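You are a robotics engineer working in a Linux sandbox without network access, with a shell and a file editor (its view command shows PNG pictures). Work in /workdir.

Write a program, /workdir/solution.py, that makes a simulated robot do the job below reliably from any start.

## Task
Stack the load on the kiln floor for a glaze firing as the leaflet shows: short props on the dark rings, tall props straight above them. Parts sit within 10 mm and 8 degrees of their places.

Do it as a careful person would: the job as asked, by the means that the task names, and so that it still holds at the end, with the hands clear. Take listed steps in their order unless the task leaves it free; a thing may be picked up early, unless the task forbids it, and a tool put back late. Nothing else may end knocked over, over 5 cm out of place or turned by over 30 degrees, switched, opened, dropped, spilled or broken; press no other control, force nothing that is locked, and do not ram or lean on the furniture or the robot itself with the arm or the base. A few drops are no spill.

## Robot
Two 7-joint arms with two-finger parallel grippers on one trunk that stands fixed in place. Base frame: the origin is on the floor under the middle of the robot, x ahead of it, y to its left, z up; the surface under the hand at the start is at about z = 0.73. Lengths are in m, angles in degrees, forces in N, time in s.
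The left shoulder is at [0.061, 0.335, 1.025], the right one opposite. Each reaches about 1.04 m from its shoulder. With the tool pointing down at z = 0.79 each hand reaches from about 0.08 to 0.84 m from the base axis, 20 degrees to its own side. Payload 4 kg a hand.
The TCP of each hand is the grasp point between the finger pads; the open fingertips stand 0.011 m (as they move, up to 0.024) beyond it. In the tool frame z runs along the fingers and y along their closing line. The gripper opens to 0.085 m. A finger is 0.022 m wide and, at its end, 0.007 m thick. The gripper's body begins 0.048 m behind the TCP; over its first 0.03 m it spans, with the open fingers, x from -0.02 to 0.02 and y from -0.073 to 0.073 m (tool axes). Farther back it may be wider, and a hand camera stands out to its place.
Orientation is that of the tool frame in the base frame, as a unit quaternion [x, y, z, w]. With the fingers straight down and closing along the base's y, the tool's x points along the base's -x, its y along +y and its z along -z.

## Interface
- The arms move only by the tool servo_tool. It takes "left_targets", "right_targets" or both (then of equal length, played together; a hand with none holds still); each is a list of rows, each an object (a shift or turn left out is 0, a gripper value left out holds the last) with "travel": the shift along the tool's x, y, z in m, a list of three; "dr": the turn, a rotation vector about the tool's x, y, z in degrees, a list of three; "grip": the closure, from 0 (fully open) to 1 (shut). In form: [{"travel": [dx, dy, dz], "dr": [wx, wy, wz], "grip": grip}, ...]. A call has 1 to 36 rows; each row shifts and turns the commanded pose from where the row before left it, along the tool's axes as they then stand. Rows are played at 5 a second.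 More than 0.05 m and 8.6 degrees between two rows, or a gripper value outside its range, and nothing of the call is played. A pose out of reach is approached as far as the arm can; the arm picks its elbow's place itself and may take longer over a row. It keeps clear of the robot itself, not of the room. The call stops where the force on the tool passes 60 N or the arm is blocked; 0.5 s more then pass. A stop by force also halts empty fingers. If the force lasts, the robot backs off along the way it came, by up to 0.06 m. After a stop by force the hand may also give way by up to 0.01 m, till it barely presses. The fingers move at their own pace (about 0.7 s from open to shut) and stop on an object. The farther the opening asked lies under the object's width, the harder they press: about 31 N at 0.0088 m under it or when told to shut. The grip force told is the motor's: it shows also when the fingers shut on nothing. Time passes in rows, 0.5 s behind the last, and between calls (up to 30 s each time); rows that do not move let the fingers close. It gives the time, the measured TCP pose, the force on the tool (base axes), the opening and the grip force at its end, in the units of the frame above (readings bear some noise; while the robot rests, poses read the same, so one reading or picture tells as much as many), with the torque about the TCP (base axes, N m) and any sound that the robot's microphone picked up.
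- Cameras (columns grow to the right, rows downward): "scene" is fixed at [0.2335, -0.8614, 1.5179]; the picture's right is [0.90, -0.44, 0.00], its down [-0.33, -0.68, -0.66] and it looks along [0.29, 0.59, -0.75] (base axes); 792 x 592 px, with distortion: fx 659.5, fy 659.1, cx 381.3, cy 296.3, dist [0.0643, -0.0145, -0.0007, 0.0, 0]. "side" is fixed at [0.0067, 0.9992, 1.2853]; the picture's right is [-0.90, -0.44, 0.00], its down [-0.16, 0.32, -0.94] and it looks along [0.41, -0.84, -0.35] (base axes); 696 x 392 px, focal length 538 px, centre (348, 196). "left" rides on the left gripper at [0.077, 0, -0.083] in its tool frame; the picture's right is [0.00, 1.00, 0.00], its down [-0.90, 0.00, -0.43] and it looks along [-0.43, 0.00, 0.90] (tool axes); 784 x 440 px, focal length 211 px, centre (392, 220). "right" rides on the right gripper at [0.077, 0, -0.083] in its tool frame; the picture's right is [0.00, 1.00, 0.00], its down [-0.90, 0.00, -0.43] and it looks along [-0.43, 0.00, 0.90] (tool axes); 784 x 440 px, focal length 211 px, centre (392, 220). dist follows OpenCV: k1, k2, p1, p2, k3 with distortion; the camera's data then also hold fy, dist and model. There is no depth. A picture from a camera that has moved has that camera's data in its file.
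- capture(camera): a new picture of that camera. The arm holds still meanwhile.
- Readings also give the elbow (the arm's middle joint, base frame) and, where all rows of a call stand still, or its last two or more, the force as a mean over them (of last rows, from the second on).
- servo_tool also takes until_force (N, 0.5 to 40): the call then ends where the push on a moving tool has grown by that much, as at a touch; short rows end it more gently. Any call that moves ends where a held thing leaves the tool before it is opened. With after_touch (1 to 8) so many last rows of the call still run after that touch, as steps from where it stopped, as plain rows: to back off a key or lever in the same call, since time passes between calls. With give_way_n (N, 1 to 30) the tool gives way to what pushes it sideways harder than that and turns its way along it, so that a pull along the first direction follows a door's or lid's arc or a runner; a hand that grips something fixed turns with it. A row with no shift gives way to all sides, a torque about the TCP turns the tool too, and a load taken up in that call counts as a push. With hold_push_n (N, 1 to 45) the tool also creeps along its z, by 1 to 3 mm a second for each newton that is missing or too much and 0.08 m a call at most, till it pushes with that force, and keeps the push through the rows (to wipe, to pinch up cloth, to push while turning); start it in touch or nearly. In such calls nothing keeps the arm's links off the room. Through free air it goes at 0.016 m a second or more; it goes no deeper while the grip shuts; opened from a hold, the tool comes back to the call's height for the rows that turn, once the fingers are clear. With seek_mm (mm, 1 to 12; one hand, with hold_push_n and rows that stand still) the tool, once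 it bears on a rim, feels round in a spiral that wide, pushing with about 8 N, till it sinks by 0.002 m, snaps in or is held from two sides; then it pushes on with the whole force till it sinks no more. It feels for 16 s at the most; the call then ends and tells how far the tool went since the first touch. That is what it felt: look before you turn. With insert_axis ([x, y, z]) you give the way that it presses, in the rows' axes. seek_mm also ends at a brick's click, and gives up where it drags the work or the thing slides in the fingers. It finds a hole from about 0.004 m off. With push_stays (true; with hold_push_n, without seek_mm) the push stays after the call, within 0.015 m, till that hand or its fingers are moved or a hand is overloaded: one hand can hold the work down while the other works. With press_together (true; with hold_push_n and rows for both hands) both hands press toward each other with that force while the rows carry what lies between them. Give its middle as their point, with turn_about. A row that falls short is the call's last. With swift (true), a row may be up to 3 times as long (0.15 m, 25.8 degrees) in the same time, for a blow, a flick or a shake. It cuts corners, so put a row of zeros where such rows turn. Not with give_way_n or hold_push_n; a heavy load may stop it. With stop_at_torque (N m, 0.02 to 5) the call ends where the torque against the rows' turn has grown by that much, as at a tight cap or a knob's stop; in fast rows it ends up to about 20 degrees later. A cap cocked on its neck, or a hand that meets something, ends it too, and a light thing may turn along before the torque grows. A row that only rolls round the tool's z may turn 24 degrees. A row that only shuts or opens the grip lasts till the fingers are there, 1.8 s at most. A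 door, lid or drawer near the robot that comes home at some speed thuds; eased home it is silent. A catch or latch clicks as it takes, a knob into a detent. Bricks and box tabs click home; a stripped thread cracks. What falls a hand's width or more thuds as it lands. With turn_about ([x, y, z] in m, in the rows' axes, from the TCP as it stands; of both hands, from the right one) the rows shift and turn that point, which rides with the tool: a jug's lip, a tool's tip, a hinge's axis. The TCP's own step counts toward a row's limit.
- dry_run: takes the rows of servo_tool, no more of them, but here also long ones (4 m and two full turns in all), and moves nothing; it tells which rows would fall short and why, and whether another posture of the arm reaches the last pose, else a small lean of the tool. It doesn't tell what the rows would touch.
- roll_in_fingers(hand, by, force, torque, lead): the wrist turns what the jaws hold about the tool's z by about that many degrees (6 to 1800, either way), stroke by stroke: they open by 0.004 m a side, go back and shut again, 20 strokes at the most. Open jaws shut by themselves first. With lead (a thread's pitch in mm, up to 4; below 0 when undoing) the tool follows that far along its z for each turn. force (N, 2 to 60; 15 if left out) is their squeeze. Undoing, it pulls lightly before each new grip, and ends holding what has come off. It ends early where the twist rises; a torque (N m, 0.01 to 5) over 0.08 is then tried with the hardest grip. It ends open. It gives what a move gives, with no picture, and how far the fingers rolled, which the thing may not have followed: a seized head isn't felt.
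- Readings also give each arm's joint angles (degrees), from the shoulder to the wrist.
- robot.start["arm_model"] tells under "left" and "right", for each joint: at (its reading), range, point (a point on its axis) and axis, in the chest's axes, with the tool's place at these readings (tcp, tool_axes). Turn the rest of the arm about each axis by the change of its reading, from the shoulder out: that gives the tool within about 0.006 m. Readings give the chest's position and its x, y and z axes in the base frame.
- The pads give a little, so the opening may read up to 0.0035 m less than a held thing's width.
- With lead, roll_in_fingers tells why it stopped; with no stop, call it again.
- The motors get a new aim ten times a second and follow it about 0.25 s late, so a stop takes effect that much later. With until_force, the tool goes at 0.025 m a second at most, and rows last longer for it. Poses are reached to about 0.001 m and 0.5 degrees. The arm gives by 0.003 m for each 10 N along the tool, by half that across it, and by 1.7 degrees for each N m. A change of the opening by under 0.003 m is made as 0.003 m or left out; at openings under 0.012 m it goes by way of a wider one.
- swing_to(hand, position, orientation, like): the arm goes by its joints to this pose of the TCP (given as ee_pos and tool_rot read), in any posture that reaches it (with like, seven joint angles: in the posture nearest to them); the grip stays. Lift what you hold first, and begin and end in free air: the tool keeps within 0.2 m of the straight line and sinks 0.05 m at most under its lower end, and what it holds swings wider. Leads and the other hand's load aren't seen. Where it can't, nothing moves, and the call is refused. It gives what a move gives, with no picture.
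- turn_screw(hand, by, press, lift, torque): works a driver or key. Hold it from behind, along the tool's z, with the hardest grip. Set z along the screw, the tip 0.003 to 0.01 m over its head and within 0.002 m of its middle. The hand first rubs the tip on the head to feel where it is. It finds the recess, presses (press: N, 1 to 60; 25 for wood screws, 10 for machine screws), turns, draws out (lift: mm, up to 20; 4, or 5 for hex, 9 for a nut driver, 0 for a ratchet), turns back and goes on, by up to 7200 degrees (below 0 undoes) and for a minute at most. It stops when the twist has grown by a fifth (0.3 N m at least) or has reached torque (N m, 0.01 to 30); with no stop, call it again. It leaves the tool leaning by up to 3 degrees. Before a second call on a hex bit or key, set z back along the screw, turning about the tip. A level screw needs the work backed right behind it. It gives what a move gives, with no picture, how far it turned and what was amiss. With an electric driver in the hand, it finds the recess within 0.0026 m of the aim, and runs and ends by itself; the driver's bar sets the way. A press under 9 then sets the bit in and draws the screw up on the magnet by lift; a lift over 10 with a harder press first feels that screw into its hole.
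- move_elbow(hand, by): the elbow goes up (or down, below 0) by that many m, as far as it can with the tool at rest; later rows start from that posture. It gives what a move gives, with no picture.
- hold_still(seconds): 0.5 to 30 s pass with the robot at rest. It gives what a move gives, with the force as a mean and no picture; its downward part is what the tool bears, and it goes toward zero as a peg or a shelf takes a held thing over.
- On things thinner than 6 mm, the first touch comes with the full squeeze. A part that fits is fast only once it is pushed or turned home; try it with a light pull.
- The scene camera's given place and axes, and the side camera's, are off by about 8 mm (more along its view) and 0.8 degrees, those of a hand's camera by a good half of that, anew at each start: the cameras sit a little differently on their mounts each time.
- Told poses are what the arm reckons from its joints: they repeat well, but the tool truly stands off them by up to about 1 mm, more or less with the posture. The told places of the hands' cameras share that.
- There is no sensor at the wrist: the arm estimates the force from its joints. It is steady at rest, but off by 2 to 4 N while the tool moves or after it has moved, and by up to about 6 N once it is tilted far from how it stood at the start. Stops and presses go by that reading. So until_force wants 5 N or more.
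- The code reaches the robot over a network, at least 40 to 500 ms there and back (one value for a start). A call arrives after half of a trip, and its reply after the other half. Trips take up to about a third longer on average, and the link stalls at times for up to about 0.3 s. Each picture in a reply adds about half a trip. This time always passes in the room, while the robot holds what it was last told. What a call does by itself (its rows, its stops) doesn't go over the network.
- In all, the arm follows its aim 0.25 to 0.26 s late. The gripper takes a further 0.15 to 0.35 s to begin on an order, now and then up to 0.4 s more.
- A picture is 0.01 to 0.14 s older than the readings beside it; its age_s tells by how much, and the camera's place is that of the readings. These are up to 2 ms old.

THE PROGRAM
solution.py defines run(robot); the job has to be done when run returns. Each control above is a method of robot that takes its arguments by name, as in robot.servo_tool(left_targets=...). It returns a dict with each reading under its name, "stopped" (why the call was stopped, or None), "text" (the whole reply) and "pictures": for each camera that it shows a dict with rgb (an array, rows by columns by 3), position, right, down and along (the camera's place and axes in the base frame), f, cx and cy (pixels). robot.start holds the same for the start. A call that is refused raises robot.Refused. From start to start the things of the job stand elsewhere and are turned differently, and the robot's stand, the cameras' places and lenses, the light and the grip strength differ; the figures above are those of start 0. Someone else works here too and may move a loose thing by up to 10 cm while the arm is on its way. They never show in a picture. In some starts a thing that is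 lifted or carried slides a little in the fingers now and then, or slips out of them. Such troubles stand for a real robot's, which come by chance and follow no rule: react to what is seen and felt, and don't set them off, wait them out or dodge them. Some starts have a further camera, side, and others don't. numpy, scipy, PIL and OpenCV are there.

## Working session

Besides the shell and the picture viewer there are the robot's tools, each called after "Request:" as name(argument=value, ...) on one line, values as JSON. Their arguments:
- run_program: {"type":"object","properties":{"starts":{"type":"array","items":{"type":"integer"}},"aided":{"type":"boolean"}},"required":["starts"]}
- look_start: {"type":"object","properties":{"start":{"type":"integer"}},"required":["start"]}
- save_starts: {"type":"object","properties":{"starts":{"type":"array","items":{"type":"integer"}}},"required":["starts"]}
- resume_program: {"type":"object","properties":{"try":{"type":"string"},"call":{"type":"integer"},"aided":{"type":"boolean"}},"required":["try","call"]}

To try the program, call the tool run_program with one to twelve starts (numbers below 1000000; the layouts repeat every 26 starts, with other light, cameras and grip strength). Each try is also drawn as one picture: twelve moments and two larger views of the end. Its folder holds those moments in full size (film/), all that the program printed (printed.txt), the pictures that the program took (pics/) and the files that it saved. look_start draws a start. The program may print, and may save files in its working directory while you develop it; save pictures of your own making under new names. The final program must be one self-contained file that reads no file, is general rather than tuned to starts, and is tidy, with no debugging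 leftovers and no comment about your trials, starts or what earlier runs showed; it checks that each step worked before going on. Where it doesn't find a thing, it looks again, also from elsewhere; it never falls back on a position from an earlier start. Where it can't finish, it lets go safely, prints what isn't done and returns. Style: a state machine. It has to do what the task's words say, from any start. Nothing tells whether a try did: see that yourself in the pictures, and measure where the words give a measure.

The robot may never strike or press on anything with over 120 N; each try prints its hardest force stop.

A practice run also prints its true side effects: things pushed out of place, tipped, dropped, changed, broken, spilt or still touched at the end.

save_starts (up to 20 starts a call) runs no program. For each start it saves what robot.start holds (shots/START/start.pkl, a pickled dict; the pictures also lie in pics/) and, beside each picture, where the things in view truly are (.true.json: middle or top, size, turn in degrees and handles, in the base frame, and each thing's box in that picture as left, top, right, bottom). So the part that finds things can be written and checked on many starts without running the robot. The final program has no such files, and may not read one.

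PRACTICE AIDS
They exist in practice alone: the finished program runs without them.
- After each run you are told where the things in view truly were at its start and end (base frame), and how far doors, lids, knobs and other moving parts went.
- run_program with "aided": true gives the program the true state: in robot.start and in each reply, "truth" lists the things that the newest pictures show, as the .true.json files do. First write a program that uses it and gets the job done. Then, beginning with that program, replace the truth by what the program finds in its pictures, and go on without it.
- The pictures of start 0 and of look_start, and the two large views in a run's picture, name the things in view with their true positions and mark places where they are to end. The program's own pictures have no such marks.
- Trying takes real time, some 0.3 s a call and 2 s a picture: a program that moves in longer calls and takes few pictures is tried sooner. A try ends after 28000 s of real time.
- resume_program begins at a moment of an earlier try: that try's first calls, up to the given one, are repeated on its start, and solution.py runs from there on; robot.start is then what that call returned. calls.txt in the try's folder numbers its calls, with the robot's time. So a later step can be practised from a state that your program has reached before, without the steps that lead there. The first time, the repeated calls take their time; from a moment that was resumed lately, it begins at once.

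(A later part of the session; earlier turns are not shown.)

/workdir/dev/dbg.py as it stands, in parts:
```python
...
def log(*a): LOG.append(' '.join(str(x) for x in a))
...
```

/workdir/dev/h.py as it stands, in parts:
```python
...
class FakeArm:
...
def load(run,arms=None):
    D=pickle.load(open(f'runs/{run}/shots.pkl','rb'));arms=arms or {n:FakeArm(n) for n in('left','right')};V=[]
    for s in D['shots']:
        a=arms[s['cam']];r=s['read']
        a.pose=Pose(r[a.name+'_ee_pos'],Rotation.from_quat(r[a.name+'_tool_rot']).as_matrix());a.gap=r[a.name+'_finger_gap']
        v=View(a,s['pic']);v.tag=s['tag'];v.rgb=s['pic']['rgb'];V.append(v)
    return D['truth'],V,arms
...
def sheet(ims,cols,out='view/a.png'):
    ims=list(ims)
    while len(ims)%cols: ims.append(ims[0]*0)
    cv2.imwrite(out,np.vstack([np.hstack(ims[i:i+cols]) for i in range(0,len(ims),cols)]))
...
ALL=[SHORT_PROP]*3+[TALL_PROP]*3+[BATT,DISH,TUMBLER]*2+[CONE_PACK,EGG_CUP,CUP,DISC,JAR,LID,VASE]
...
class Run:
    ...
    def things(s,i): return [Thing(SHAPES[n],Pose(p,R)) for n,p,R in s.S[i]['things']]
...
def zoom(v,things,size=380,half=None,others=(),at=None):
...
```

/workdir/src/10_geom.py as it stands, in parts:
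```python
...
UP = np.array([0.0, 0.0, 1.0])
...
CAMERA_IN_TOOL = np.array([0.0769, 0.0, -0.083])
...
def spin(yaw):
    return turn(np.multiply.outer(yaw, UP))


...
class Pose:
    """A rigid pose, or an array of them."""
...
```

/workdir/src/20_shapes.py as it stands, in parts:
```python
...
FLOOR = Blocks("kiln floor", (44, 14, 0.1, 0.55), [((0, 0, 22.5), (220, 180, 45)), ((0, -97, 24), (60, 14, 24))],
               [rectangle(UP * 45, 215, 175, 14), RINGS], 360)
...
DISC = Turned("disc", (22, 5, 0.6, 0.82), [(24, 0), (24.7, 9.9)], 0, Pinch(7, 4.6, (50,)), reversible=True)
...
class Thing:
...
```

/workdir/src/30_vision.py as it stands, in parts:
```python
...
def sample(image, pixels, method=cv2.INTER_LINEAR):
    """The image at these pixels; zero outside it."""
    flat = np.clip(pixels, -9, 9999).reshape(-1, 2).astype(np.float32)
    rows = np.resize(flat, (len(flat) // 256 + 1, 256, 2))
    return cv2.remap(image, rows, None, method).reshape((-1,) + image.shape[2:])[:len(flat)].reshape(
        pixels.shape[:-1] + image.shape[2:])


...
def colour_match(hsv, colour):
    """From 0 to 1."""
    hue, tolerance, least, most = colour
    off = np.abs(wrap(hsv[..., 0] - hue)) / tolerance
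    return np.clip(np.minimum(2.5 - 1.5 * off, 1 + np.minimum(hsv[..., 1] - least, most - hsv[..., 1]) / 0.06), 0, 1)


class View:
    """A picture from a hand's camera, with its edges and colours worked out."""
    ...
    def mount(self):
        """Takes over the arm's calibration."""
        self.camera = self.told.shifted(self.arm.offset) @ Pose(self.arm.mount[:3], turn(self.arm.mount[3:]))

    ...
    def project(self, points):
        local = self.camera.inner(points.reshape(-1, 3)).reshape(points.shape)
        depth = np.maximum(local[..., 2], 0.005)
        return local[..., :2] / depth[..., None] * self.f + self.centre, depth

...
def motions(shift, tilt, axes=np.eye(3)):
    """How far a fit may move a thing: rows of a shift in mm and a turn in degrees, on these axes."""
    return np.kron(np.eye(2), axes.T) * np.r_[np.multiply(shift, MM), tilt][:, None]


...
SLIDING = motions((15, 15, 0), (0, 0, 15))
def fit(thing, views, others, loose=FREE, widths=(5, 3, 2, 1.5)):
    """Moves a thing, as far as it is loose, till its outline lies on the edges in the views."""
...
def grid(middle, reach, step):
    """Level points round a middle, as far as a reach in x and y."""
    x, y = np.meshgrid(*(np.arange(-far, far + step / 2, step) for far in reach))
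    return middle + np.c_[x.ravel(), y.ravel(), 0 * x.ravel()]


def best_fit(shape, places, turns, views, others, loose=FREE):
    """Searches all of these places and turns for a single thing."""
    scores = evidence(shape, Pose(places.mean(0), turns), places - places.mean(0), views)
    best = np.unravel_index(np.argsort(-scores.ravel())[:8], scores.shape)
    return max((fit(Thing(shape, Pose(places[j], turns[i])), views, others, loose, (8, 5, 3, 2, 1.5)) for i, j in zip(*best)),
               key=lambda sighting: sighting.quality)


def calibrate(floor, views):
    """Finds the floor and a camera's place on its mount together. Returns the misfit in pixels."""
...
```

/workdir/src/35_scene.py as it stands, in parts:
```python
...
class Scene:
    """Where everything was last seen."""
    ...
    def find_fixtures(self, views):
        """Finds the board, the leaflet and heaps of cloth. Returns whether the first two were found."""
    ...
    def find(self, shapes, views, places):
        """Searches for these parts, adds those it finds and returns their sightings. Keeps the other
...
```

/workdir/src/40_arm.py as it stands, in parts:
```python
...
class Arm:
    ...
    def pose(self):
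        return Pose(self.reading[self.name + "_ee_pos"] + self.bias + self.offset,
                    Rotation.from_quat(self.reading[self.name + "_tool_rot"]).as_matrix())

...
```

```bash
cd /workdir && sed -n 318,466p src/60_job.py
```

```text
        if not slot:
            return State.FINISH
        if slot is not self.slot:
            self.slot, self.confirmed, self.planner.failures = slot, set(), []
        self.count("plans for the " + slot.shape.name, 25)
        move = self.plan(slot)
        if not move:
            return State.SURVEY
        self.move = move
        self.use(move.arm)
        pick, place = move.tool(move.pick.part), move.tool(move.place.part)
        over = pick.raised(0.08)
        there = Pose.join([self.planner.route(self.arm, self.arm.aim, over, hand(FULL_GAP)), pick])
        onward = self.planner.route(self.arm, pick, place, self.load_spheres(), [move.thing])
        for path, end in ((there, pick), (Pose.join([there, onward]), place)):
            if not self.arm.reaches(path):
                self.planner.failures.append((self.arm, end))
                return State.CHOOSE
        return State.APPROACH

    def plan(self, slot):
        """The move of a part into a slot; or one that first clears the way, or stands the part up
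        elsewhere. Strays on the kiln are moved before all else. None if the part is yet to be found."""
        scene, planner, goal = self.scene, self.planner, self.goal(slot)
        staying = [self.seated(other) for other in LOAD if other.height <= slot.height]
        loose = [thing for thing in scene.parts if thing not in staying]
        strays = list(filter(self.on_kiln, loose))
        parts = sorted((thing for thing in strays or loose if thing.shape is slot.shape),
                       key=lambda thing: (thing.tilt > 45, length(thing.middle - goal.p)))
        in_the_way = strays if slot.shape is BATT else scene.over(Thing(slot.shape, goal))
        options, picks = [], functools.cache(planner.picks)
        for thing in parts:
            fallen = thing.shape is BATT and strays and (thing.tilt > 2 or thing is not self.part_in(slot, 0.02))
            if set(in_the_way) <= {thing} and self.uppermost(thing) is thing and not fallen:
                move = planner.best_move(picks(thing), [goal])
                if move and move.cost < PLAIN_COST:
                    return move
                options.append((move, 0))
        hiding = [thing for thing in loose if thing.shape is BATT and thing.tilt > 2]
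        for thing in dict.fromkeys(map(self.uppermost, in_the_way or strays or parts or hiding)):
            move = planner.aside(thing, picks(thing))
            options.append((move, DETOUR_COST))
            for other in scene.parts if not move or move.cost > PLAIN_COST or not strays else ():
                if (other is not thing and other.shape is not BATT and self.uppermost(other) is other
                        and length(other.middle - thing.middle) < 0.075):
                    options.append((planner.aside(other, picks(other)), (2 + (other in staying)) * DETOUR_COST))
        if not options:
            return None
        options = [(move.cost + extra * (1 + self.tries["moves", slot]), move) for move, extra in options if move]
        if not options:
            raise Stuck("no way to get the %s into its place" % slot.shape.name)
        return min(options, key=lambda option: option[0])[1]

    def load_spheres(self):
        return loaded_hand(self.move.width, self.move.thing.shape, self.move.held)

    def approach(self):
        """Comes down over the part in two stages, looking each time whether all is still where it was."""
        arm, move, thing = self.arm, self.move, self.move.thing
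        within, planned = thing.pose.inverse() @ move.pick.part, thing.middle
        pick = move.tool(move.pick.part)
        way = way_out(thing.shape, move.pick.part, pick)
        tips = pick.outer(hand_parts(move.pick.opening)[0][:, :3])[:, 2].min()
        close, high = np.clip(thing.top + 0.012 - tips, 0.02, 0.06), self.scene.board.top + 0.09 - tips
        for stage, height in enumerate([high, close] if high > close + 0.025 else [max(high, close)]):
            over = move.tool(move.pick.part).shifted(way * close + UP * (height - close))
            if stage == 0:
                arm.follow(self.planner.route(arm, arm.aim, over, hand(move.pick.opening), [thing]), move.pick.opening)
            else:
                arm.go(over)
            self.recheck(self.look(), thing)
            if self.doubts:
                return State.INSPECT
            move.pick.part = thing.pose @ within
            if length(thing.middle - planned) > 0.006:
                return State.CHOOSE
        return State.GRASP

    def grasp(self):
        """Goes down round the part, looks that it is between the fingers, and closes them."""
        arm, move, thing = self.arm, self.move, self.move.thing
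        self.count("moves", 12)
        pick = move.tool(move.pick.part)
        way = way_out(thing.shape, move.pick.part, pick)
        arm.follow(Pose.join([pick.shifted(way * dot(arm.aim.p - pick.p, way)), pick]), until_force=TOUCH)
        sighting = fit(thing, [self.look()], self.scene.things(thing), SLIDING)
        if sighting.quality < 0.3 or length(sighting.thing.middle - thing.middle) > 0.006:
            raise Halted("the %s isn't between the fingers" % thing.shape.name)
        arm.grip(0)
        if not self.grips():
            raise Halted("the fingers didn't close on the %s" % thing.shape.name)
        off = (sighting.thing.middle - Thing(thing.shape, arm.pose @ move.held).middle) @ arm.pose.R
        move.held = move.held.shifted(off * [1, 0, 1])
        self.holding, self.load_checked, self.searched, self.scene.hunches = True, False, [], []
        if thing.shape is BATT and self.missing():
            self.doubts.append(thing.middle)
        return State.LIFT

    def lift(self):
        """Lifts the part a little and looks that it stays put in the fingers. If it doesn't, it is
        set back, to be taken afresh."""
        arm, move, held = self.arm, self.move, self.move.held
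        arm.rise(0.015)
        self.measure_hold()
        if length(move.held.p - held.p) > 0.003 and self.tries["sliding", self.slot] < 2:
            self.count("sliding", 2)
            move.place = Stance(0.0, move.pick.part.raised(SET_DOWN_GAP), move.pick.opening)
            return State.SET_DOWN
        return State.CARRY

    def carry(self):
        arm, move = self.arm, self.move
        path = self.planner.route(arm, arm.aim, move.tool(move.place.part).raised(0.02), self.load_spheres(), [move.thing])
        arm.follow(path)
        return State.SET_DOWN

    def measure_hold(self):
        """Looks whether the part has slid down or turned in the fingers. Returns the view."""
        if not self.grips():
            raise Halted("the %s has slipped out" % self.move.thing.shape.name)
        arm, move, view = self.arm, self.move, self.look()
        expected = Thing(move.thing.shape, arm.pose @ move.held)
        level = spin(heading(arm.pose.R[:, 1]) - 90)
        sighting = fit(expected, [view], [], motions((0, 0.5, 4), (0, 0, 0), level), (8, 5, 3, 2, 1.5))
        turns = turn(np.outer([0, -12, 12, -25, 25, -40, 40], level[:, 1])) @ expected.pose.R
        slips = np.array([level @ [x, 0, z] for x in np.arange(-0.012, 0.013, 0.002) for z in np.arange(-0.024, 0.005, 0.002)])
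        poses = Pose(expected.middle - turns @ expected.shape.middle, turns)
        i, j = np.unravel_index(np.argmax(evidence(expected.shape, poses, slips, [view])), (len(turns), len(slips)))
        turned = max((fit(start, [view], [], motions((3, 0.5, 3), (0, 8, 0), level))
                      for start in (sighting.thing, Thing(expected.shape, poses[i].shifted(slips[j])))),
                     key=lambda other: other.quality)
        if turned.quality > max(sighting.quality + 0.12, 0.45):
            sighting = turned
        if sighting.quality > 0.35 and (length(sighting.thing.middle - expected.middle) > 0.0012 or sighting is turned):
            move.held = arm.pose.inverse() @ sighting.thing.pose
        move.thing.pose = arm.pose @ move.held
        return view

    def set_down(self):
        """Lowers the part till it all but stands, without pressing on the load, and lets go."""
        arm, move, thing = self.arm, self.move, self.move.thing
        view = self.measure_hold()
        for under in self.scene.parts:
            if under.shape is self.slot.on and length(move.place.part.p - self.goal(self.slot).p) < 0.005:
                sighting = fit(under, [view], self.scene.things(under), SLIDING, (3, 2, 1.5))
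                if sighting.quality > 0.5 and sighting.shown > 0.3:
                    move.place.part = move.place.part.shifted(sighting.thing.pose.p - under.pose.p)
                    under.pose = sighting.thing.pose
        place = move.tool(move.place.part)
```

```bash
cd /workdir && ls runs/015_start4 runs/015_start4/pics | head -80; tail -5 runs/015_start4/calls.txt; cat runs/015_start4/printed.txt; cat dev/t4.py
```

```text
runs/015_start4:
calls.txt
film
film.png
pics
printed.txt
solution.py

runs/015_start4/pics:
000_left.json
000_left.png
000_right.json
000_right.png
000_scene.json
000_scene.png
000_side.json
000_side.png
009_left.json
009_left.png
012_left.json
012_left.png
014_left.json
014_left.png
018_left.json
018_left.png
020_left.json
020_left.png
027_right.json
027_right.png
029_right.json
029_right.png
033_right.json
033_right.png
035_right.json
035_right.png
038_right.json
038_right.png
040_right.json
040_right.png
043_right.json
043_right.png
045_right.json
045_right.png
048_right.json
048_right.png
050_right.json
050_right.png
057_left.json
057_left.png
060_left.json
060_left.png
063_left.json
063_left.png
065_left.json
065_left.png
068_left.json
068_left.png
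070_left.json
070_left.png
47 120.0 s capture
48 122.9 s servo_tool
49 123.2 s capture
50 126.1 s servo_tool
51 126.5 s capture
exec(open('dev/h.py').read())
def job(run):
    T,V,fl=loadcal(run);S=[v for v in V if v.tag in('sur','first','cal')];t0=time.time()
    sc=Scene(fl);ok=sc.find_fixtures([v for v in S if v.tag!='cal']);t1=time.time()
    got=sc.find(ALL,S,grid(sc.board.pose.p+[.04,0,0],(.26,.62),.003));t2=time.time();rest=list((Counter(ALL)-Counter(t.shape for t in sc.parts)).elements())
    for s in got: s.thing.sighting=s
    out=f'{run} {ok} clutter {len(sc.clutter)} t {t1-t0:.0f} {t2-t1:.0f} missing {[s.name for s in rest]} minq '+' '.join(f'{t.shape.name}:{t.sighting.edges:.2f}/{t.sighting.colour:.2f}' for t in sorted(sc.parts,key=lambda t:t.sighting.quality)[:3])
    for t in T:
        if t['name'] in NAME:
            c=[p for p in sc.parts if p.shape is NAME[t['name']]]
            if not c: continue
            p=min(c,key=lambda p:length(p.middle-t['centre']));e=(p.middle-t['centre'])*1000
            de=wrap(heading(p.pose.R[:,0])-t['yaw'],p.shape.period) if p.shape.period else 0
            if length(e)>4.5 or abs(wrap(p.tilt-t['tilt'],180))>4 or abs(de)>3: out+=f"\n    {t['name']} {t['centre']} err {e.round(1)} tilt {p.tilt:.0f}/{t['tilt']} yaw {de:.0f} q {p.sighting.edges:.2f}/{p.sighting.colour:.2f}"
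    dump(sc,run);return out
if __name__=='__main__':
    cv2.setNumThreads(1)
    import multiprocessing as mp
    with mp.get_context('fork').Pool(2) as P:
        for o in P.imap(job,[r for r in RUNS if len(sys.argv)<2 or r.split('start')[1] in sys.argv[1:]]): print(o,flush=True)
```

```bash
cd /workdir && cat runs/015_start4/pics/070_left.json; echo; cat runs/015_start4/calls.txt | tail -8; grep -n "cpu\|floor\|^SURVEY\|^INSPECT" runs/015_start3/log.txt | head; grep -h "cpu" runs/015_start*/log.txt | sort | uniq -c | sort -k3 -n | tail; cat runs/015_start*/printed.txt | grep "^t "
```

```text
{"position": [0.3601, 0.0691, 0.9994], "right": [-0.005, -1.0, -0.0033], "down": [-0.9012, 0.0031, 0.4335], "along": [-0.4334, 0.0052, -0.9011], "f": 211.3, "cx": 392.0, "cy": 220.0, "age_s": 0.042}
44 116.5 s servo_tool
45 116.8 s capture
46 119.7 s servo_tool
47 120.0 s capture
48 122.9 s servo_tool
49 123.2 s capture
50 126.1 s servo_tool
51 126.5 s capture
14:  floor [419.9,-50.5,739.7] -90.0 [[0.1, 1.0, -2.9, 0.2, -0.1, -0.6], [-0.2, -3.1, -9.5, -0.0, -0.4, -0.2]] [0.6,-1.0,0.1]
15:SURVEY t=67 call 24
28:  cpu 29
29:INSPECT t=110 call 50
39:INSPECT t=140 call 58
45:INSPECT t=171 call 66
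52:INSPECT t=194 call 73
58:INSPECT t=208 call 79
85:INSPECT t=240 call 96
112:INSPECT t=268 call 113
      1   cpu 4
      3   cpu 5
      1   cpu 12
      1   cpu 14
      1   cpu 15
      1   cpu 27
      3   cpu 28
      5   cpu 29
t 868 calls 426 pics 147 real 645 cpu 49
t 1190 calls 513 pics 186 real 875 cpu 91
t 780 calls 406 pics 148 real 676 cpu 50
t 787 calls 425 pics 153 real 623 cpu 54
t 929 calls 446 pics 162 real 756 cpu 65
t 890 calls 461 pics 167 real 658 cpu 53
t 950 calls 444 pics 159 real 745 cpu 61
t 1948 calls 908 pics 321 real 1367 cpu 101
t 872 calls 422 pics 150 real 701 cpu 51
```

```bash
cd /workdir && cat > dev/t5.py <<'EOF'
exec(open('dev/h.py').read())
import json,resource,faulthandler;faulthandler.enable()
d=sys.argv[1];F=sorted(f for f in glob.glob(f'runs/{d}/pics/*.png') if '000_' not in f)[:21]
arms={n:FakeArm(n) for n in('left','right')};V=[]
CR=np.array([[0,1,0],[-.9,0,-.43],[-.43,0,.9]]).T;CR=Rotation.from_matrix(CR).as_matrix()
def mem(t): print(t,resource.getrusage(0).ru_maxrss//1024,'MB',round(time.process_time()),flush=True)
for f in F:
    j=json.load(open(f[:-3]+'json'));a=arms['left' if 'left' in f else 'right']
    R=Rotation.from_matrix(np.transpose([j['right'],j['down'],j['along']])).as_matrix()@CR.T
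    a.pose=Pose(j['position']-R@CAMERA_IN_TOOL,R);a.gap=.085
    rgb=cv2.imread(f)[:,:,::-1].copy();v=View(a,dict(j,rgb=rgb));v.rgb=rgb;V.append(v)
mem('views')
view=V[0];places = grid(np.array([0.5, 0, 0.739]), (0.2, 0.3), 0.007)
pale = cv2.blur(colour_match(view.hsv, FLOOR.colour), (61, 61))
places = places[sample(pale, view.project(places + UP * FLOOR.height)[0]) > 0.8]
s = best_fit(FLOOR, places, spin(np.arange(0.0, 360, 5)), [view], [], motions((15, 15, 15), (0, 0, 10)))
for a in arms.values():
    fl=Thing(FLOOR,s.thing.pose);print(calibrate(fl,[v for v in V[:9] if v.arm is a]))
for v in V:v.mount()
mem('cal');sc=Scene(fl);print(sc.find_fixtures(V));mem('fix')
got=sc.find(ALL,V,grid(sc.board.pose.p+[.04,0,0],(.26,.62),.003));mem('find');print(len(got))
EOF
OMP_NUM_THREADS=1 python3 dev/t5.py 015_start4 2>&1 | tail -20;OMP_NUM_THREADS=1 python3 dev/t5.py 015_start3 2>&1 | tail -20
```

```text
views 422 MB 2
0.09956135600805283
0.09146954491734505
cal 455 MB 2
True
fix 455 MB 4
find 455 MB 16
19
views 422 MB 2
0.09690088033676147
0.08127705007791519
cal 455 MB 2
True
fix 455 MB 4
find 455 MB 15
19
```

```bash
cat /sys/fs/cgroup/memory.events /sys/fs/cgroup/memory.max /sys/fs/cgroup/memory.peak 2>&1; free -m; dmesg 2>&1 | tail -5; cd /workdir; cat > /tmp/m.py <<'EOF'
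import resource
def mem(t): print(t,resource.getrusage(0).ru_maxrss//1024,'MB')
import numpy, cv2, scipy.spatial.transform; mem('imports')
exec(open('dev/h.py').read()); mem('shapes')
r=Run('015_start3');v=r.view(3)
for k,x in vars(v).items():
    if hasattr(x,'nbytes') and x.nbytes>1e4: print(k,x.dtype,x.shape,x.nbytes//1024)
EOF
python3 /tmp/m.py
```

```text
cat: /sys/fs/cgroup/memory.events: No such file or directory
cat: /sys/fs/cgroup/memory.max: No such file or directory
cat: /sys/fs/cgroup/memory.peak: No such file or directory
               total        used        free      shared  buff/cache   available
Mem:            3984         354        3445          13         412        3629
Swap:              0           0           0
bash: line 123: dmesg: command not found
imports 77 MB
shapes 97 MB
grey float32 (440, 784) 1347
hsv float32 (440, 784, 2) 2695
tensor float32 (440, 784, 2) 2695
busy float32 (440, 784) 1347
open uint8 (440, 784) 336
field float32 (440, 784, 3) 4042
rgb uint8 (440, 784, 3) 1010
```

```bash
cd /workdir && for s in 2 7; do echo == $s; grep -v "^    pic" runs/015_start$s/log.txt | grep -n "disc\|vase\|!!" | cut -c1-170 | head -48; done
```

```text
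== 2
5:  !! Halted the left arm fell short
9:  !! Halted the left arm fell short
373:  plan disc [400.4,-221.0,744.3] tilt 0 right  [598.9,-108.6,907.8] cost 2.6+0.6 lean 0/0 open 24/24 ease 11/41
375:      fit recheck disc q 0.73/1.00 shown 1.0 moved [-0.9,0.1,0.0] 0.0 
376:      fit recheck disc q 0.77/1.00 shown 1.0 moved [-0.1,0.6,0.0] 0.0 
378:      fit grasp disc q 0.76/1.00 shown 1.0 moved [0.1,0.1,0.0] 0.0 
382:      fit measure_hold disc q 0.74/1.00 shown 0.8 moved [0.1,0.0,-0.7] 0.0 
387:      fit measure_hold disc q 0.73/1.00 shown 0.8 moved [-0.3,-0.1,-0.6] 0.0 
391:      fit recheck disc q 0.83/1.00 shown 1.0 moved [0.7,-0.7,0.0] 0.0 
415:  plan vase [404.2,-140.8,771.3] tilt 0 right  [599.6,-109.3,917.8] cost 0.7+1.0 lean 0/0 open 24/24 ease 24/32
417:      fit recheck vase q 0.69/1.00 shown 0.9 moved [0.4,0.2,0.0] 0.0 
419:      fit grasp vase q 0.69/1.00 shown 1.0 moved [0.3,-0.1,0.0] 0.0 
423:      fit measure_hold vase q 0.64/0.99 shown 0.6 moved [-0.1,0.0,-1.3] 0.0 
428:      fit measure_hold vase q 0.65/0.98 shown 0.6 moved [0.0,-0.1,-0.2] 0.0 
430:      fit set_down disc q 0.79/0.94 shown 0.7 moved [0.5,0.6,0.0] 0.0 
433:      fit recheck vase q 0.66/1.00 shown 0.9 moved [1.5,-1.1,0.0] 0.0 
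460:      fit review disc q 0.82/0.59 shown 1.7 moved [-1.0,-0.1,-1.6] 13.4 
464:      fit review vase q 0.71/1.00 shown 2.9 moved [-1.4,0.2,0.2] 0.2 
467:  plan vase [600.2,-109.6,948.5] tilt 0 left VIA [410.6,130.1,740.8] cost 1.5+1.0 lean 15/15 open 24/24 ease 35/35
469:      fit recheck vase q 0.58/0.97 shown 0.9 moved [0.1,-0.0,0.0] 0.0 
470:      fit recheck disc q 0.70/0.18 shown 0.7 moved [0.3,-0.1,0.0] 0.9 
472:      fit grasp vase q 0.60/0.86 shown 0.9 moved [0.9,-0.2,0.0] 0.0 
476:      fit measure_hold vase q 0.59/0.80 shown 0.5 moved [0.1,0.1,0.1] 0.0 
481:      fit measure_hold vase q 0.30/0.99 shown 0.5 moved [-0.1,0.0,1.1] 0.0 
486:      fit measure_hold vase q 0.60/0.99 shown 0.5 moved [0.0,-0.0,0.3] 0.0 
490:      fit recheck vase q 0.66/1.00 shown 0.9 moved [-0.0,-0.9,0.0] 0.0 
493:  plan disc [599.1,-108.8,909.7] tilt 13 right  [598.9,-108.6,907.8] cost 3.8+1.7 lean 2/15 open 24/24 ease 42/43
495:      fit recheck disc q 0.62/1.00 shown 0.8 moved [-0.2,1.6,0.0] 1.2 
497:      fit grasp disc q 0.56/1.00 shown 0.8 moved [0.4,-0.0,0.0] 0.6 
501:      fit measure_hold disc q 0.49/1.00 shown 0.8 moved [0.4,0.1,-0.3] 0.0 
504:      fit measure_hold disc q 0.68/1.00 shown 0.8 moved [0.1,0.0,0.1] 0.0 
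506:  !! Halted the disc has turned in the fingers
540:END disc [-0.9,0.6,15.8] 3.0
== 7
357:  plan disc [301.8,-170.3,744.3] tilt 0 left  [500.1,-57.6,907.9] cost 2.5+1.2 lean 0/0 open 24/24 ease 37/41
359:      fit recheck disc q 0.74/1.00 shown 1.0 moved [-0.9,0.9,0.0] 0.0 
360:      fit recheck disc q 0.80/1.00 shown 1.0 moved [0.5,-0.5,0.0] 0.0 
362:      fit grasp disc q 0.81/1.00 shown 1.0 moved [0.0,-0.4,0.0] 0.0 
366:      fit measure_hold disc q 0.73/1.00 shown 0.8 moved [0.5,0.3,-0.0] 0.0 
371:      fit measure_hold disc q 0.60/1.00 shown 0.9 moved [-0.0,0.2,-0.2] 0.0 
375:      fit recheck disc q 0.80/1.00 shown 1.0 moved [-1.0,0.4,0.0] 0.0 
434:  plan vase [286.7,-99.9,771.4] tilt 0 left  [499.2,-57.2,917.9] cost 0.4+1.0 lean 0/0 open 24/24 ease 34/32
436:      fit recheck vase q 0.57/0.97 shown 0.9 moved [0.1,-0.3,0.0] 0.0 
438:      fit grasp vase q 0.58/0.86 shown 1.0 moved [0.5,-0.1,0.0] 0.0 
442:      fit measure_hold vase q 0.62/0.91 shown 0.6 moved [-0.6,-0.4,0.9] 0.0 
447:      fit measure_hold vase q 0.64/0.97 shown 0.6 moved [-0.2,0.1,1.1] 0.0 
449:      fit set_down disc q 0.76/0.94 shown 0.7 moved [-0.8,-1.0,0.0] 0.0 
452:      fit recheck vase q 0.59/1.00 shown 0.9 moved [-1.0,0.5,0.0] 0.0 
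480:      fit review disc q 0.79/0.56 shown 1.9 moved [-0.2,1.0,-0.3] 11.1 
482:      fit review vase q 0.70/1.00 shown 2.8 moved [0.0,1.0,0.4] 0.6 
486:  plan vase [497.5,-56.8,948.8] tilt 0 left VIA [311.9,-178.6,740.9] cost 1.0+1.0 lean 0/0 open 24/24 ease 32/45
488:      fit recheck vase q 0.65/0.98 shown 0.9 moved [0.2,-1.1,0.0] 0.0 
490:      fit grasp vase q 0.61/0.93 shown 1.0 moved [-0.2,-0.3,0.0] 0.0 
494:      fit measure_hold vase q 0.57/1.00 shown 0.6 moved [0.1,-0.1,2.7] 0.0 
499:      fit measure_hold vase q 0.63/0.95 shown 0.6 moved [-0.2,-0.1,-0.6] 0.0 
503:      fit recheck vase q 0.70/1.00 shown 0.9 moved [1.2,-1.0,0.0] 0.0 
506:  plan disc [498.2,-57.2,911.0] tilt 11 left  [500.1,-57.6,907.9] cost 2.7+1.1 lean 4/15 open 24/24 ease 34/51
508:      fit recheck disc q 0.58/1.00 shown 1.0 moved [-0.4,1.7,0.0] 0.5 
510:      fit grasp disc q 0.51/1.00 shown 1.0 moved [-0.6,0.3,0.0] 0.3 
514:      fit measure_hold disc q 0.35/1.00 shown 0.8 moved [-0.2,-0.2,1.5] 0.0 
517:      fit measure_hold disc q 0.53/1.00 shown 0.8 moved [0.1,0.1,-0.0] 0.0 
522:      fit measure_hold disc q 0.53/1.00 shown 0.8 moved [-0.1,-0.0,0.8] 0.0 
527:      fit measure_hold disc q 0.56/1.00 shown 0.8 moved [0.4,0.3,-1.8] 0.0 
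531:      fit recheck disc q 0.62/1.00 shown 1.0 moved [0.4,-1.0,0.0] 0.8 
534:  plan disc [498.2,-56.4,911.0] tilt 11 left  [500.1,-57.6,907.9] cost 2.7+1.1 lean 4/15 open 24/24 ease 34/51
536:      fit recheck disc q 0.52/1.00 shown 1.0 moved [0.4,-0.4,0.0] 0.6 
538:      fit grasp disc q 0.43/1.00 shown 1.0 moved [0.1,-0.6,0.0] 0.8 
542:      fit measure_hold disc q 0.41/1.00 shown 0.8 moved [0.2,0.1,0.1] 0.0 
547:      fit measure_hold disc q 0.68/1.00 shown 0.8 moved [0.0,-0.1,0.9] 0.0 
551:      fit recheck disc q 0.79/1.00 shown 1.0 moved [0.7,-0.5,0.0] 0.0 
574:  plan vase [313.1,-179.5,771.4] tilt 0 left  [500.8,-58.1,917.9] cost 1.0+1.0 lean 0/0 open 24/24 ease 45/32
576:      fit recheck vase q 0.67/0.98 shown 0.9 moved [-0.4,-1.0,0.0] 0.0 
578:      fit grasp vase q 0.65/0.97 shown 1.0 moved [-0.2,-0.0,0.0] 0.0 
582:      fit measure_hold vase q 0.65/1.00 shown 0.6 moved [0.1,-0.1,-0.6] 0.0 
587:      fit measure_hold vase q 0.62/1.00 shown 0.6 moved [0.2,-0.1,0.1] 0.0 
589:      fit set_down disc q 0.62/0.93 shown 0.7 moved [0.7,-0.3,0.0] 0.0 
592:      fit recheck vase q 0.58/1.00 shown 0.9 moved [-0.6,-0.8,0.0] 0.0 
593:      fit recheck disc q 0.68/0.23 shown 0.7 moved [0.3,1.7,0.0] 0.0 
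621:      fit review disc q 0.82/0.55 shown 1.7 moved [-0.1,0.5,-1.3] 13.7 
623:      fit review vase q 0.66/1.00 shown 2.8 moved [-0.1,1.2,0.7] 0.4 
627:  plan vase [500.7,-58.0,949.0] tilt 0 left VIA [311.9,-178.6,740.9] cost 1.0+1.0 lean 0/0 open 24/24 ease 32/45
629:      fit recheck vase q 0.63/0.97 shown 0.9 moved [0.3,-1.5,0.0] 0.0 
```

```bash
cd /workdir && grep -h "hold expected" -B6 runs/015_start*/log.txt | grep -v "^    pic" | awk '/fit measure_hold/{name=$3" "$4; l[++n]=$0} /hold expected/{ if ($0 !~ /change \[-?0.0,-?0.0,-?0.0\] 0/) {print name, $0}; n=0}' | cut -c1-190; grep -c "hold expected" runs/015_start*/log.txt | tr '\n' ' '
```

```text
short prop   hold expected err[-0.7,0.0,1.2] tilt 0/1 | change [-0.1,0.0,-1.6] 0 | now err[-0.7,0.0,-0.4] tilt 0/1
batt q   hold expected err[-1.0,-0.0,0.4] tilt 0/0 dyaw 0.0 | change [0.1,-1.1,-0.7] 0 | now err[-1.0,-1.1,-0.3] tilt 0/0 dyaw -0.0
egg cup   hold expected err[-1.4,-0.4,-0.2] tilt 0/0 | change [-0.0,-0.3,1.3] 0 | now err[-1.4,-0.7,1.0] tilt 0/0
egg cup   hold expected err[-1.1,-0.2,2.2] tilt 0/0 | change [-0.1,0.1,-1.7] 0 | now err[-1.2,-0.1,0.6] tilt 0/0
tumbler q   hold expected err[-1.9,0.2,-6.0] tilt 0/4 | change [0.4,-0.0,6.2] 4 | now err[-1.5,0.2,0.1] tilt 5/4
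batt q   hold expected err[-0.8,-0.9,0.7] tilt 0/0 dyaw 0.3 | change [-0.1,0.8,-0.4] 0 | now err[-0.9,-0.1,0.3] tilt 0/0 dyaw 0.3
lid q   hold expected | change [0.0,0.0,-1.4] 0 | now
short prop   hold expected err[-0.2,0.4,-0.0] tilt 0/1 | change [0.9,3.8,-2.5] 3 | now err[0.7,4.2,-2.5] tilt 3/1
short prop   hold expected err[-0.3,1.4,1.6] tilt 0/1 | change [0.0,-0.0,-2.1] 0 | now err[-0.3,1.4,-0.5] tilt 0/1
tall prop   hold expected err[-1.4,1.2,-0.1] tilt 92/90 | change [1.7,0.1,2.4] 12 | now err[0.3,1.3,2.3] tilt 92/90
tumbler q   hold expected err[-1.1,0.0,2.1] tilt 90/88 | change [-0.8,-0.5,-5.5] 10 | now err[-1.9,-0.5,-3.4] tilt 80/88
batt q   hold expected err[-0.6,1.0,0.9] tilt 0/0 dyaw 0.0 | change [-0.7,-0.1,-0.6] 0 | now err[-1.3,0.9,0.3] tilt 0/0 dyaw -0.0
jar q   hold expected err[-1.0,1.1,3.5] tilt 0/1 | change [0.0,0.2,-3.1] 0 | now err[-1.0,1.2,0.4] tilt 0/1
batt q   hold expected err[0.3,-1.1,0.2] tilt 0/0 dyaw -0.6 | change [-0.7,0.5,-0.7] 0 | now err[-0.4,-0.6,-0.6] tilt 0/0 dyaw -0.6
lid q   hold expected | change [-0.0,-0.3,-1.2] 0 | now
batt q   hold expected err[-1.0,1.0,0.9] tilt 0/0 dyaw 0.5 | change [0.0,-0.9,-0.8] 0 | now err[-1.0,0.1,0.0] tilt 0/0 dyaw 0.5
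batt q   hold expected err[-0.2,-0.4,1.2] tilt 0/0 dyaw 0.1 | change [-0.8,-0.1,-0.2] 0 | now err[-1.0,-0.5,1.0] tilt 0/0 dyaw 0.1
jar q   hold expected err[-1.2,-0.6,0.4] tilt 0/0 | change [1.6,-0.2,0.5] 1 | now err[0.3,-0.8,0.8] tilt 1/0
lid q   hold expected | change [0.0,-0.2,-1.3] 0 | now
short prop   hold expected err[0.0,-0.3,0.3] tilt 0/0 | change [0.2,-0.4,-1.2] 0 | now err[0.2,-0.7,-0.9] tilt 0/0
short prop   hold expected err[1.5,0.5,0.0] tilt 90/91 | change [3.1,0.0,3.3] 0 | now err[4.6,0.5,3.3] tilt 90/91
salt dish   hold expected err[0.0,-2.8,4.4] tilt 29/14 | change [-0.0,2.6,-4.0] 13 | now err[0.0,-0.2,0.5] tilt 15/14
batt q   hold expected err[1.7,-0.2,0.8] tilt 0/0 dyaw 0.5 | change [-0.8,0.3,-0.4] 0 | now err[0.9,0.1,0.3] tilt 0/0 dyaw 0.5
batt q   hold expected err[1.0,-0.5,0.5] tilt 0/0 dyaw 0.1 | change [-0.6,-0.1,-0.6] 0 | now err[0.4,-0.6,-0.1] tilt 0/0 dyaw 0.1
batt q   hold expected err[0.0,0.2,-0.6] tilt 0/0 dyaw 0.6 | change [0.4,-0.2,0.4] 0 | now err[0.4,-0.1,-0.2] tilt 0/0 dyaw 0.6
jar q   hold expected err[0.2,0.1,0.1] tilt 0/0 | change [-0.5,-1.0,1.0] 1 | now err[-0.3,-0.9,1.1] tilt 1/0
vase q   hold expected | change [0.1,0.2,-2.2] 0 | now
lid q   hold expected | change [-0.3,-0.1,-1.5] 0 | now
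lid q   hold expected | change [0.0,-0.3,-2.2] 0 | now
short prop   hold expected err[-1.3,-1.7,2.3] tilt 0/2 | change [-0.0,0.1,-1.4] 0 | now err[-1.3,-1.7,1.0] tilt 0/2
salt dish   hold expected err[-0.5,-0.6,0.9] tilt 32/30 | change [0.1,-0.1,-0.2] 2 | now err[-0.4,-0.7,0.8] tilt 30/30
batt q   hold expected err[0.4,-1.0,-0.1] tilt 0/0 dyaw 0.3 | change [-0.6,-0.1,-0.4] 0 | now err[-0.3,-1.1,-0.4] tilt 0/0 dyaw 0.3
cup q   hold expected | change [-0.0,-0.6,1.2] 0 | now
vase q   hold expected | change [-0.1,0.0,-1.3] 0 | now
vase q   hold expected | change [0.0,1.1,-1.6] 7 | now
disc q   hold expected | change [0.1,-0.3,3.2] 16 | now
short prop   hold expected err[-0.7,-0.5,-3.3] tilt 0/2 | change [0.1,-0.1,2.3] 0 | now err[-0.5,-0.6,-0.9] tilt 0/2
cone pack   hold expected err[-0.7,-0.6,3.3] tilt 0/3 dyaw -0.1 | change [0.0,0.3,-2.5] 0 | now err[-0.7,-0.2,0.9] tilt 0/3 dyaw -0.1
batt q   hold expected err[-0.2,-0.7,-0.2] tilt 0/1 dyaw 0.0 | change [-1.2,-0.4,-0.4] 0 | now err[-1.3,-1.1,-0.6] tilt 0/1 dyaw 0.0
tall prop   hold expected err[-1.1,-0.4,0.5] tilt 0/0 | change [0.3,-0.2,-1.8] 0 | now err[-0.8,-0.6,-1.3] tilt 0/0
tall prop   hold expected err[-0.8,-0.6,0.5] tilt 0/2 | change [-1.2,0.9,-2.2] 3 | now err[-2.0,0.3,-1.8] tilt 3/2
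egg cup   hold expected err[-0.6,-1.8,0.8] tilt 0/0 | change [-0.9,-0.2,-0.9] 0 | now err[-1.4,-2.1,-0.2] tilt 0/0
tumbler q   hold expected err[0.7,-2.6,0.6] tilt 90/89 | change [-1.5,1.7,0.7] 0 | now err[-0.8,-0.9,1.4] tilt 90/89
tumbler q   hold expected err[0.1,-1.5,0.7] tilt 0/3 | change [-0.8,-0.2,1.4] 0 | now err[-0.7,-1.7,2.1] tilt 0/3
disc q   hold expected | change [-0.3,-0.1,-1.2] 0 | now
short prop   hold expected err[0.3,-0.6,0.6] tilt 0/0 | change [2.9,2.5,-2.3] 1 | now err[3.2,1.9,-1.6] tilt 1/0
disc q   hold expected | change [0.0,0.3,0.5] 3 | now
jar q   hold expected err[-0.2,-1.2,3.4] tilt 177/0 | change [-0.2,0.3,-2.9] 0 | now err[-0.4,-0.9,0.5] tilt 177/0
jar q   hold expected err[0.3,0.3,-1.3] tilt 90/88 | change [-1.3,0.2,4.2] 3 | now err[-1.0,0.5,2.9] tilt 92/88
lid q   hold expected | change [0.2,-0.1,-2.1] 0 | now
vase q   hold expected | change [1.5,1.7,-2.3] 2 | now
disc q   hold expected | change [1.5,-1.7,-4.2] 23 | now
disc q   hold expected | change [-0.3,0.4,4.9] 14 | now
disc q   hold expected | change [0.4,0.3,-1.8] 0 | now
disc q   hold expected | change [-0.1,0.6,1.5] 7 | now
lid q   hold expected | change [0.2,-0.1,-1.7] 0 | now
lid q   hold expected | change [-0.2,-0.7,-1.4] 0 | now
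vase q   hold expected | change [1.4,2.1,-3.0] 2 | now
disc q   hold expected | change [0.0,0.7,2.4] 9 | now
lid q   hold expected | change [-0.0,-0.3,-2.4] 0 | now
lid q   hold expected | change [-0.2,-0.6,-1.2] 0 | now
vase q   hold expected | change [0.2,0.0,-1.5] 0 | now
lid q   hold expected | change [-0.1,0.0,-1.9] 0 | now
vase q   hold expected | change [0.2,-0.1,-1.2] 0 | now
lid q   hold expected | change [0.0,0.1,-1.6] 0 | now
vase q   hold expected | change [1.4,1.7,-2.8] 2 | now
disc q   hold expected | change [-0.0,0.6,2.6] 11 | now
lid q   hold expected | change [-0.2,-0.6,-1.3] 0 | now
vase q   hold expected | change [-0.2,0.1,1.4] 0 | now
lid q   hold expected | change [-0.1,-0.4,-1.6] 0 | now
disc q   hold expected | change [0.2,0.1,2.6] 8 | now
lid q   hold expected | change [-0.2,-0.6,-1.2] 0 | now
tall prop   hold expected err[-0.2,-0.1,-0.3] tilt 0/2 | change [0.1,0.1,1.3] 0 | now err[-0.2,-0.0,1.0] tilt 0/2
batt q   hold expected err[0.5,-1.0,0.5] tilt 0/0 dyaw -0.3 | change [-0.7,0.2,-0.4] 0 | now err[-0.2,-0.8,0.1] tilt 0/0 dyaw -0.3
disc q   hold expected | change [0.2,0.0,1.1] 3 | now
vase q   hold expected | change [-0.6,0.2,-2.8] 0 | now
lid q   hold expected | change [-0.3,0.0,-1.9] 0 | now
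runs/015_start1/log.txt:38 runs/015_start10/log.txt:48 runs/015_start12/log.txt:38 runs/015_start13/log.txt:38 runs/015_start15/log.txt:43 runs/015_start2/log.txt:43 runs/015_start3/log.txt:40 runs/015_start7/log.txt:94 runs/015_start9/log.txt:38 
```

```bash
cd /workdir && grep -n "fit review disc" -B14 runs/015_start7/log.txt | grep "pic" | head -3; cat > /tmp/a.py <<'EOF'
exec(open('dev/h.py').read())
r=Run('015_start7')
import re
L=open(r.dir+'/log.txt').read().split('\n');k=[i for i,l in enumerate(L) if 'fit review disc' in l][0]
ids=[int(l.split()[1]) for l in L[k-14:k] if l.startswith('    pic')][-3:]
V=[r.view(i) for i in ids];T=r.things(ids[-1]);d=[t for t in T if t.shape is DISC][0];o=[t for t in T if t is not d]
a=fit(d,V,o);b=fit(d,V,o,SLIDING);print(a.edges,a.colour,a.shown,a.thing.tilt,b.edges,b.colour,b.shown)
sheet([zoom(v,[s.thing],others=o) for s in(a,b) for v in V],3)
EOF
python3 /tmp/a.py
```

```text
630-    pic 156 call 445
635-    pic 157 call 447
636-    pic 158 call 449
0.7910956825980764 0.561483 1.857524864584106 11.093902641142554 0.7774515896551705 0.60507125 2.157587953838716
```

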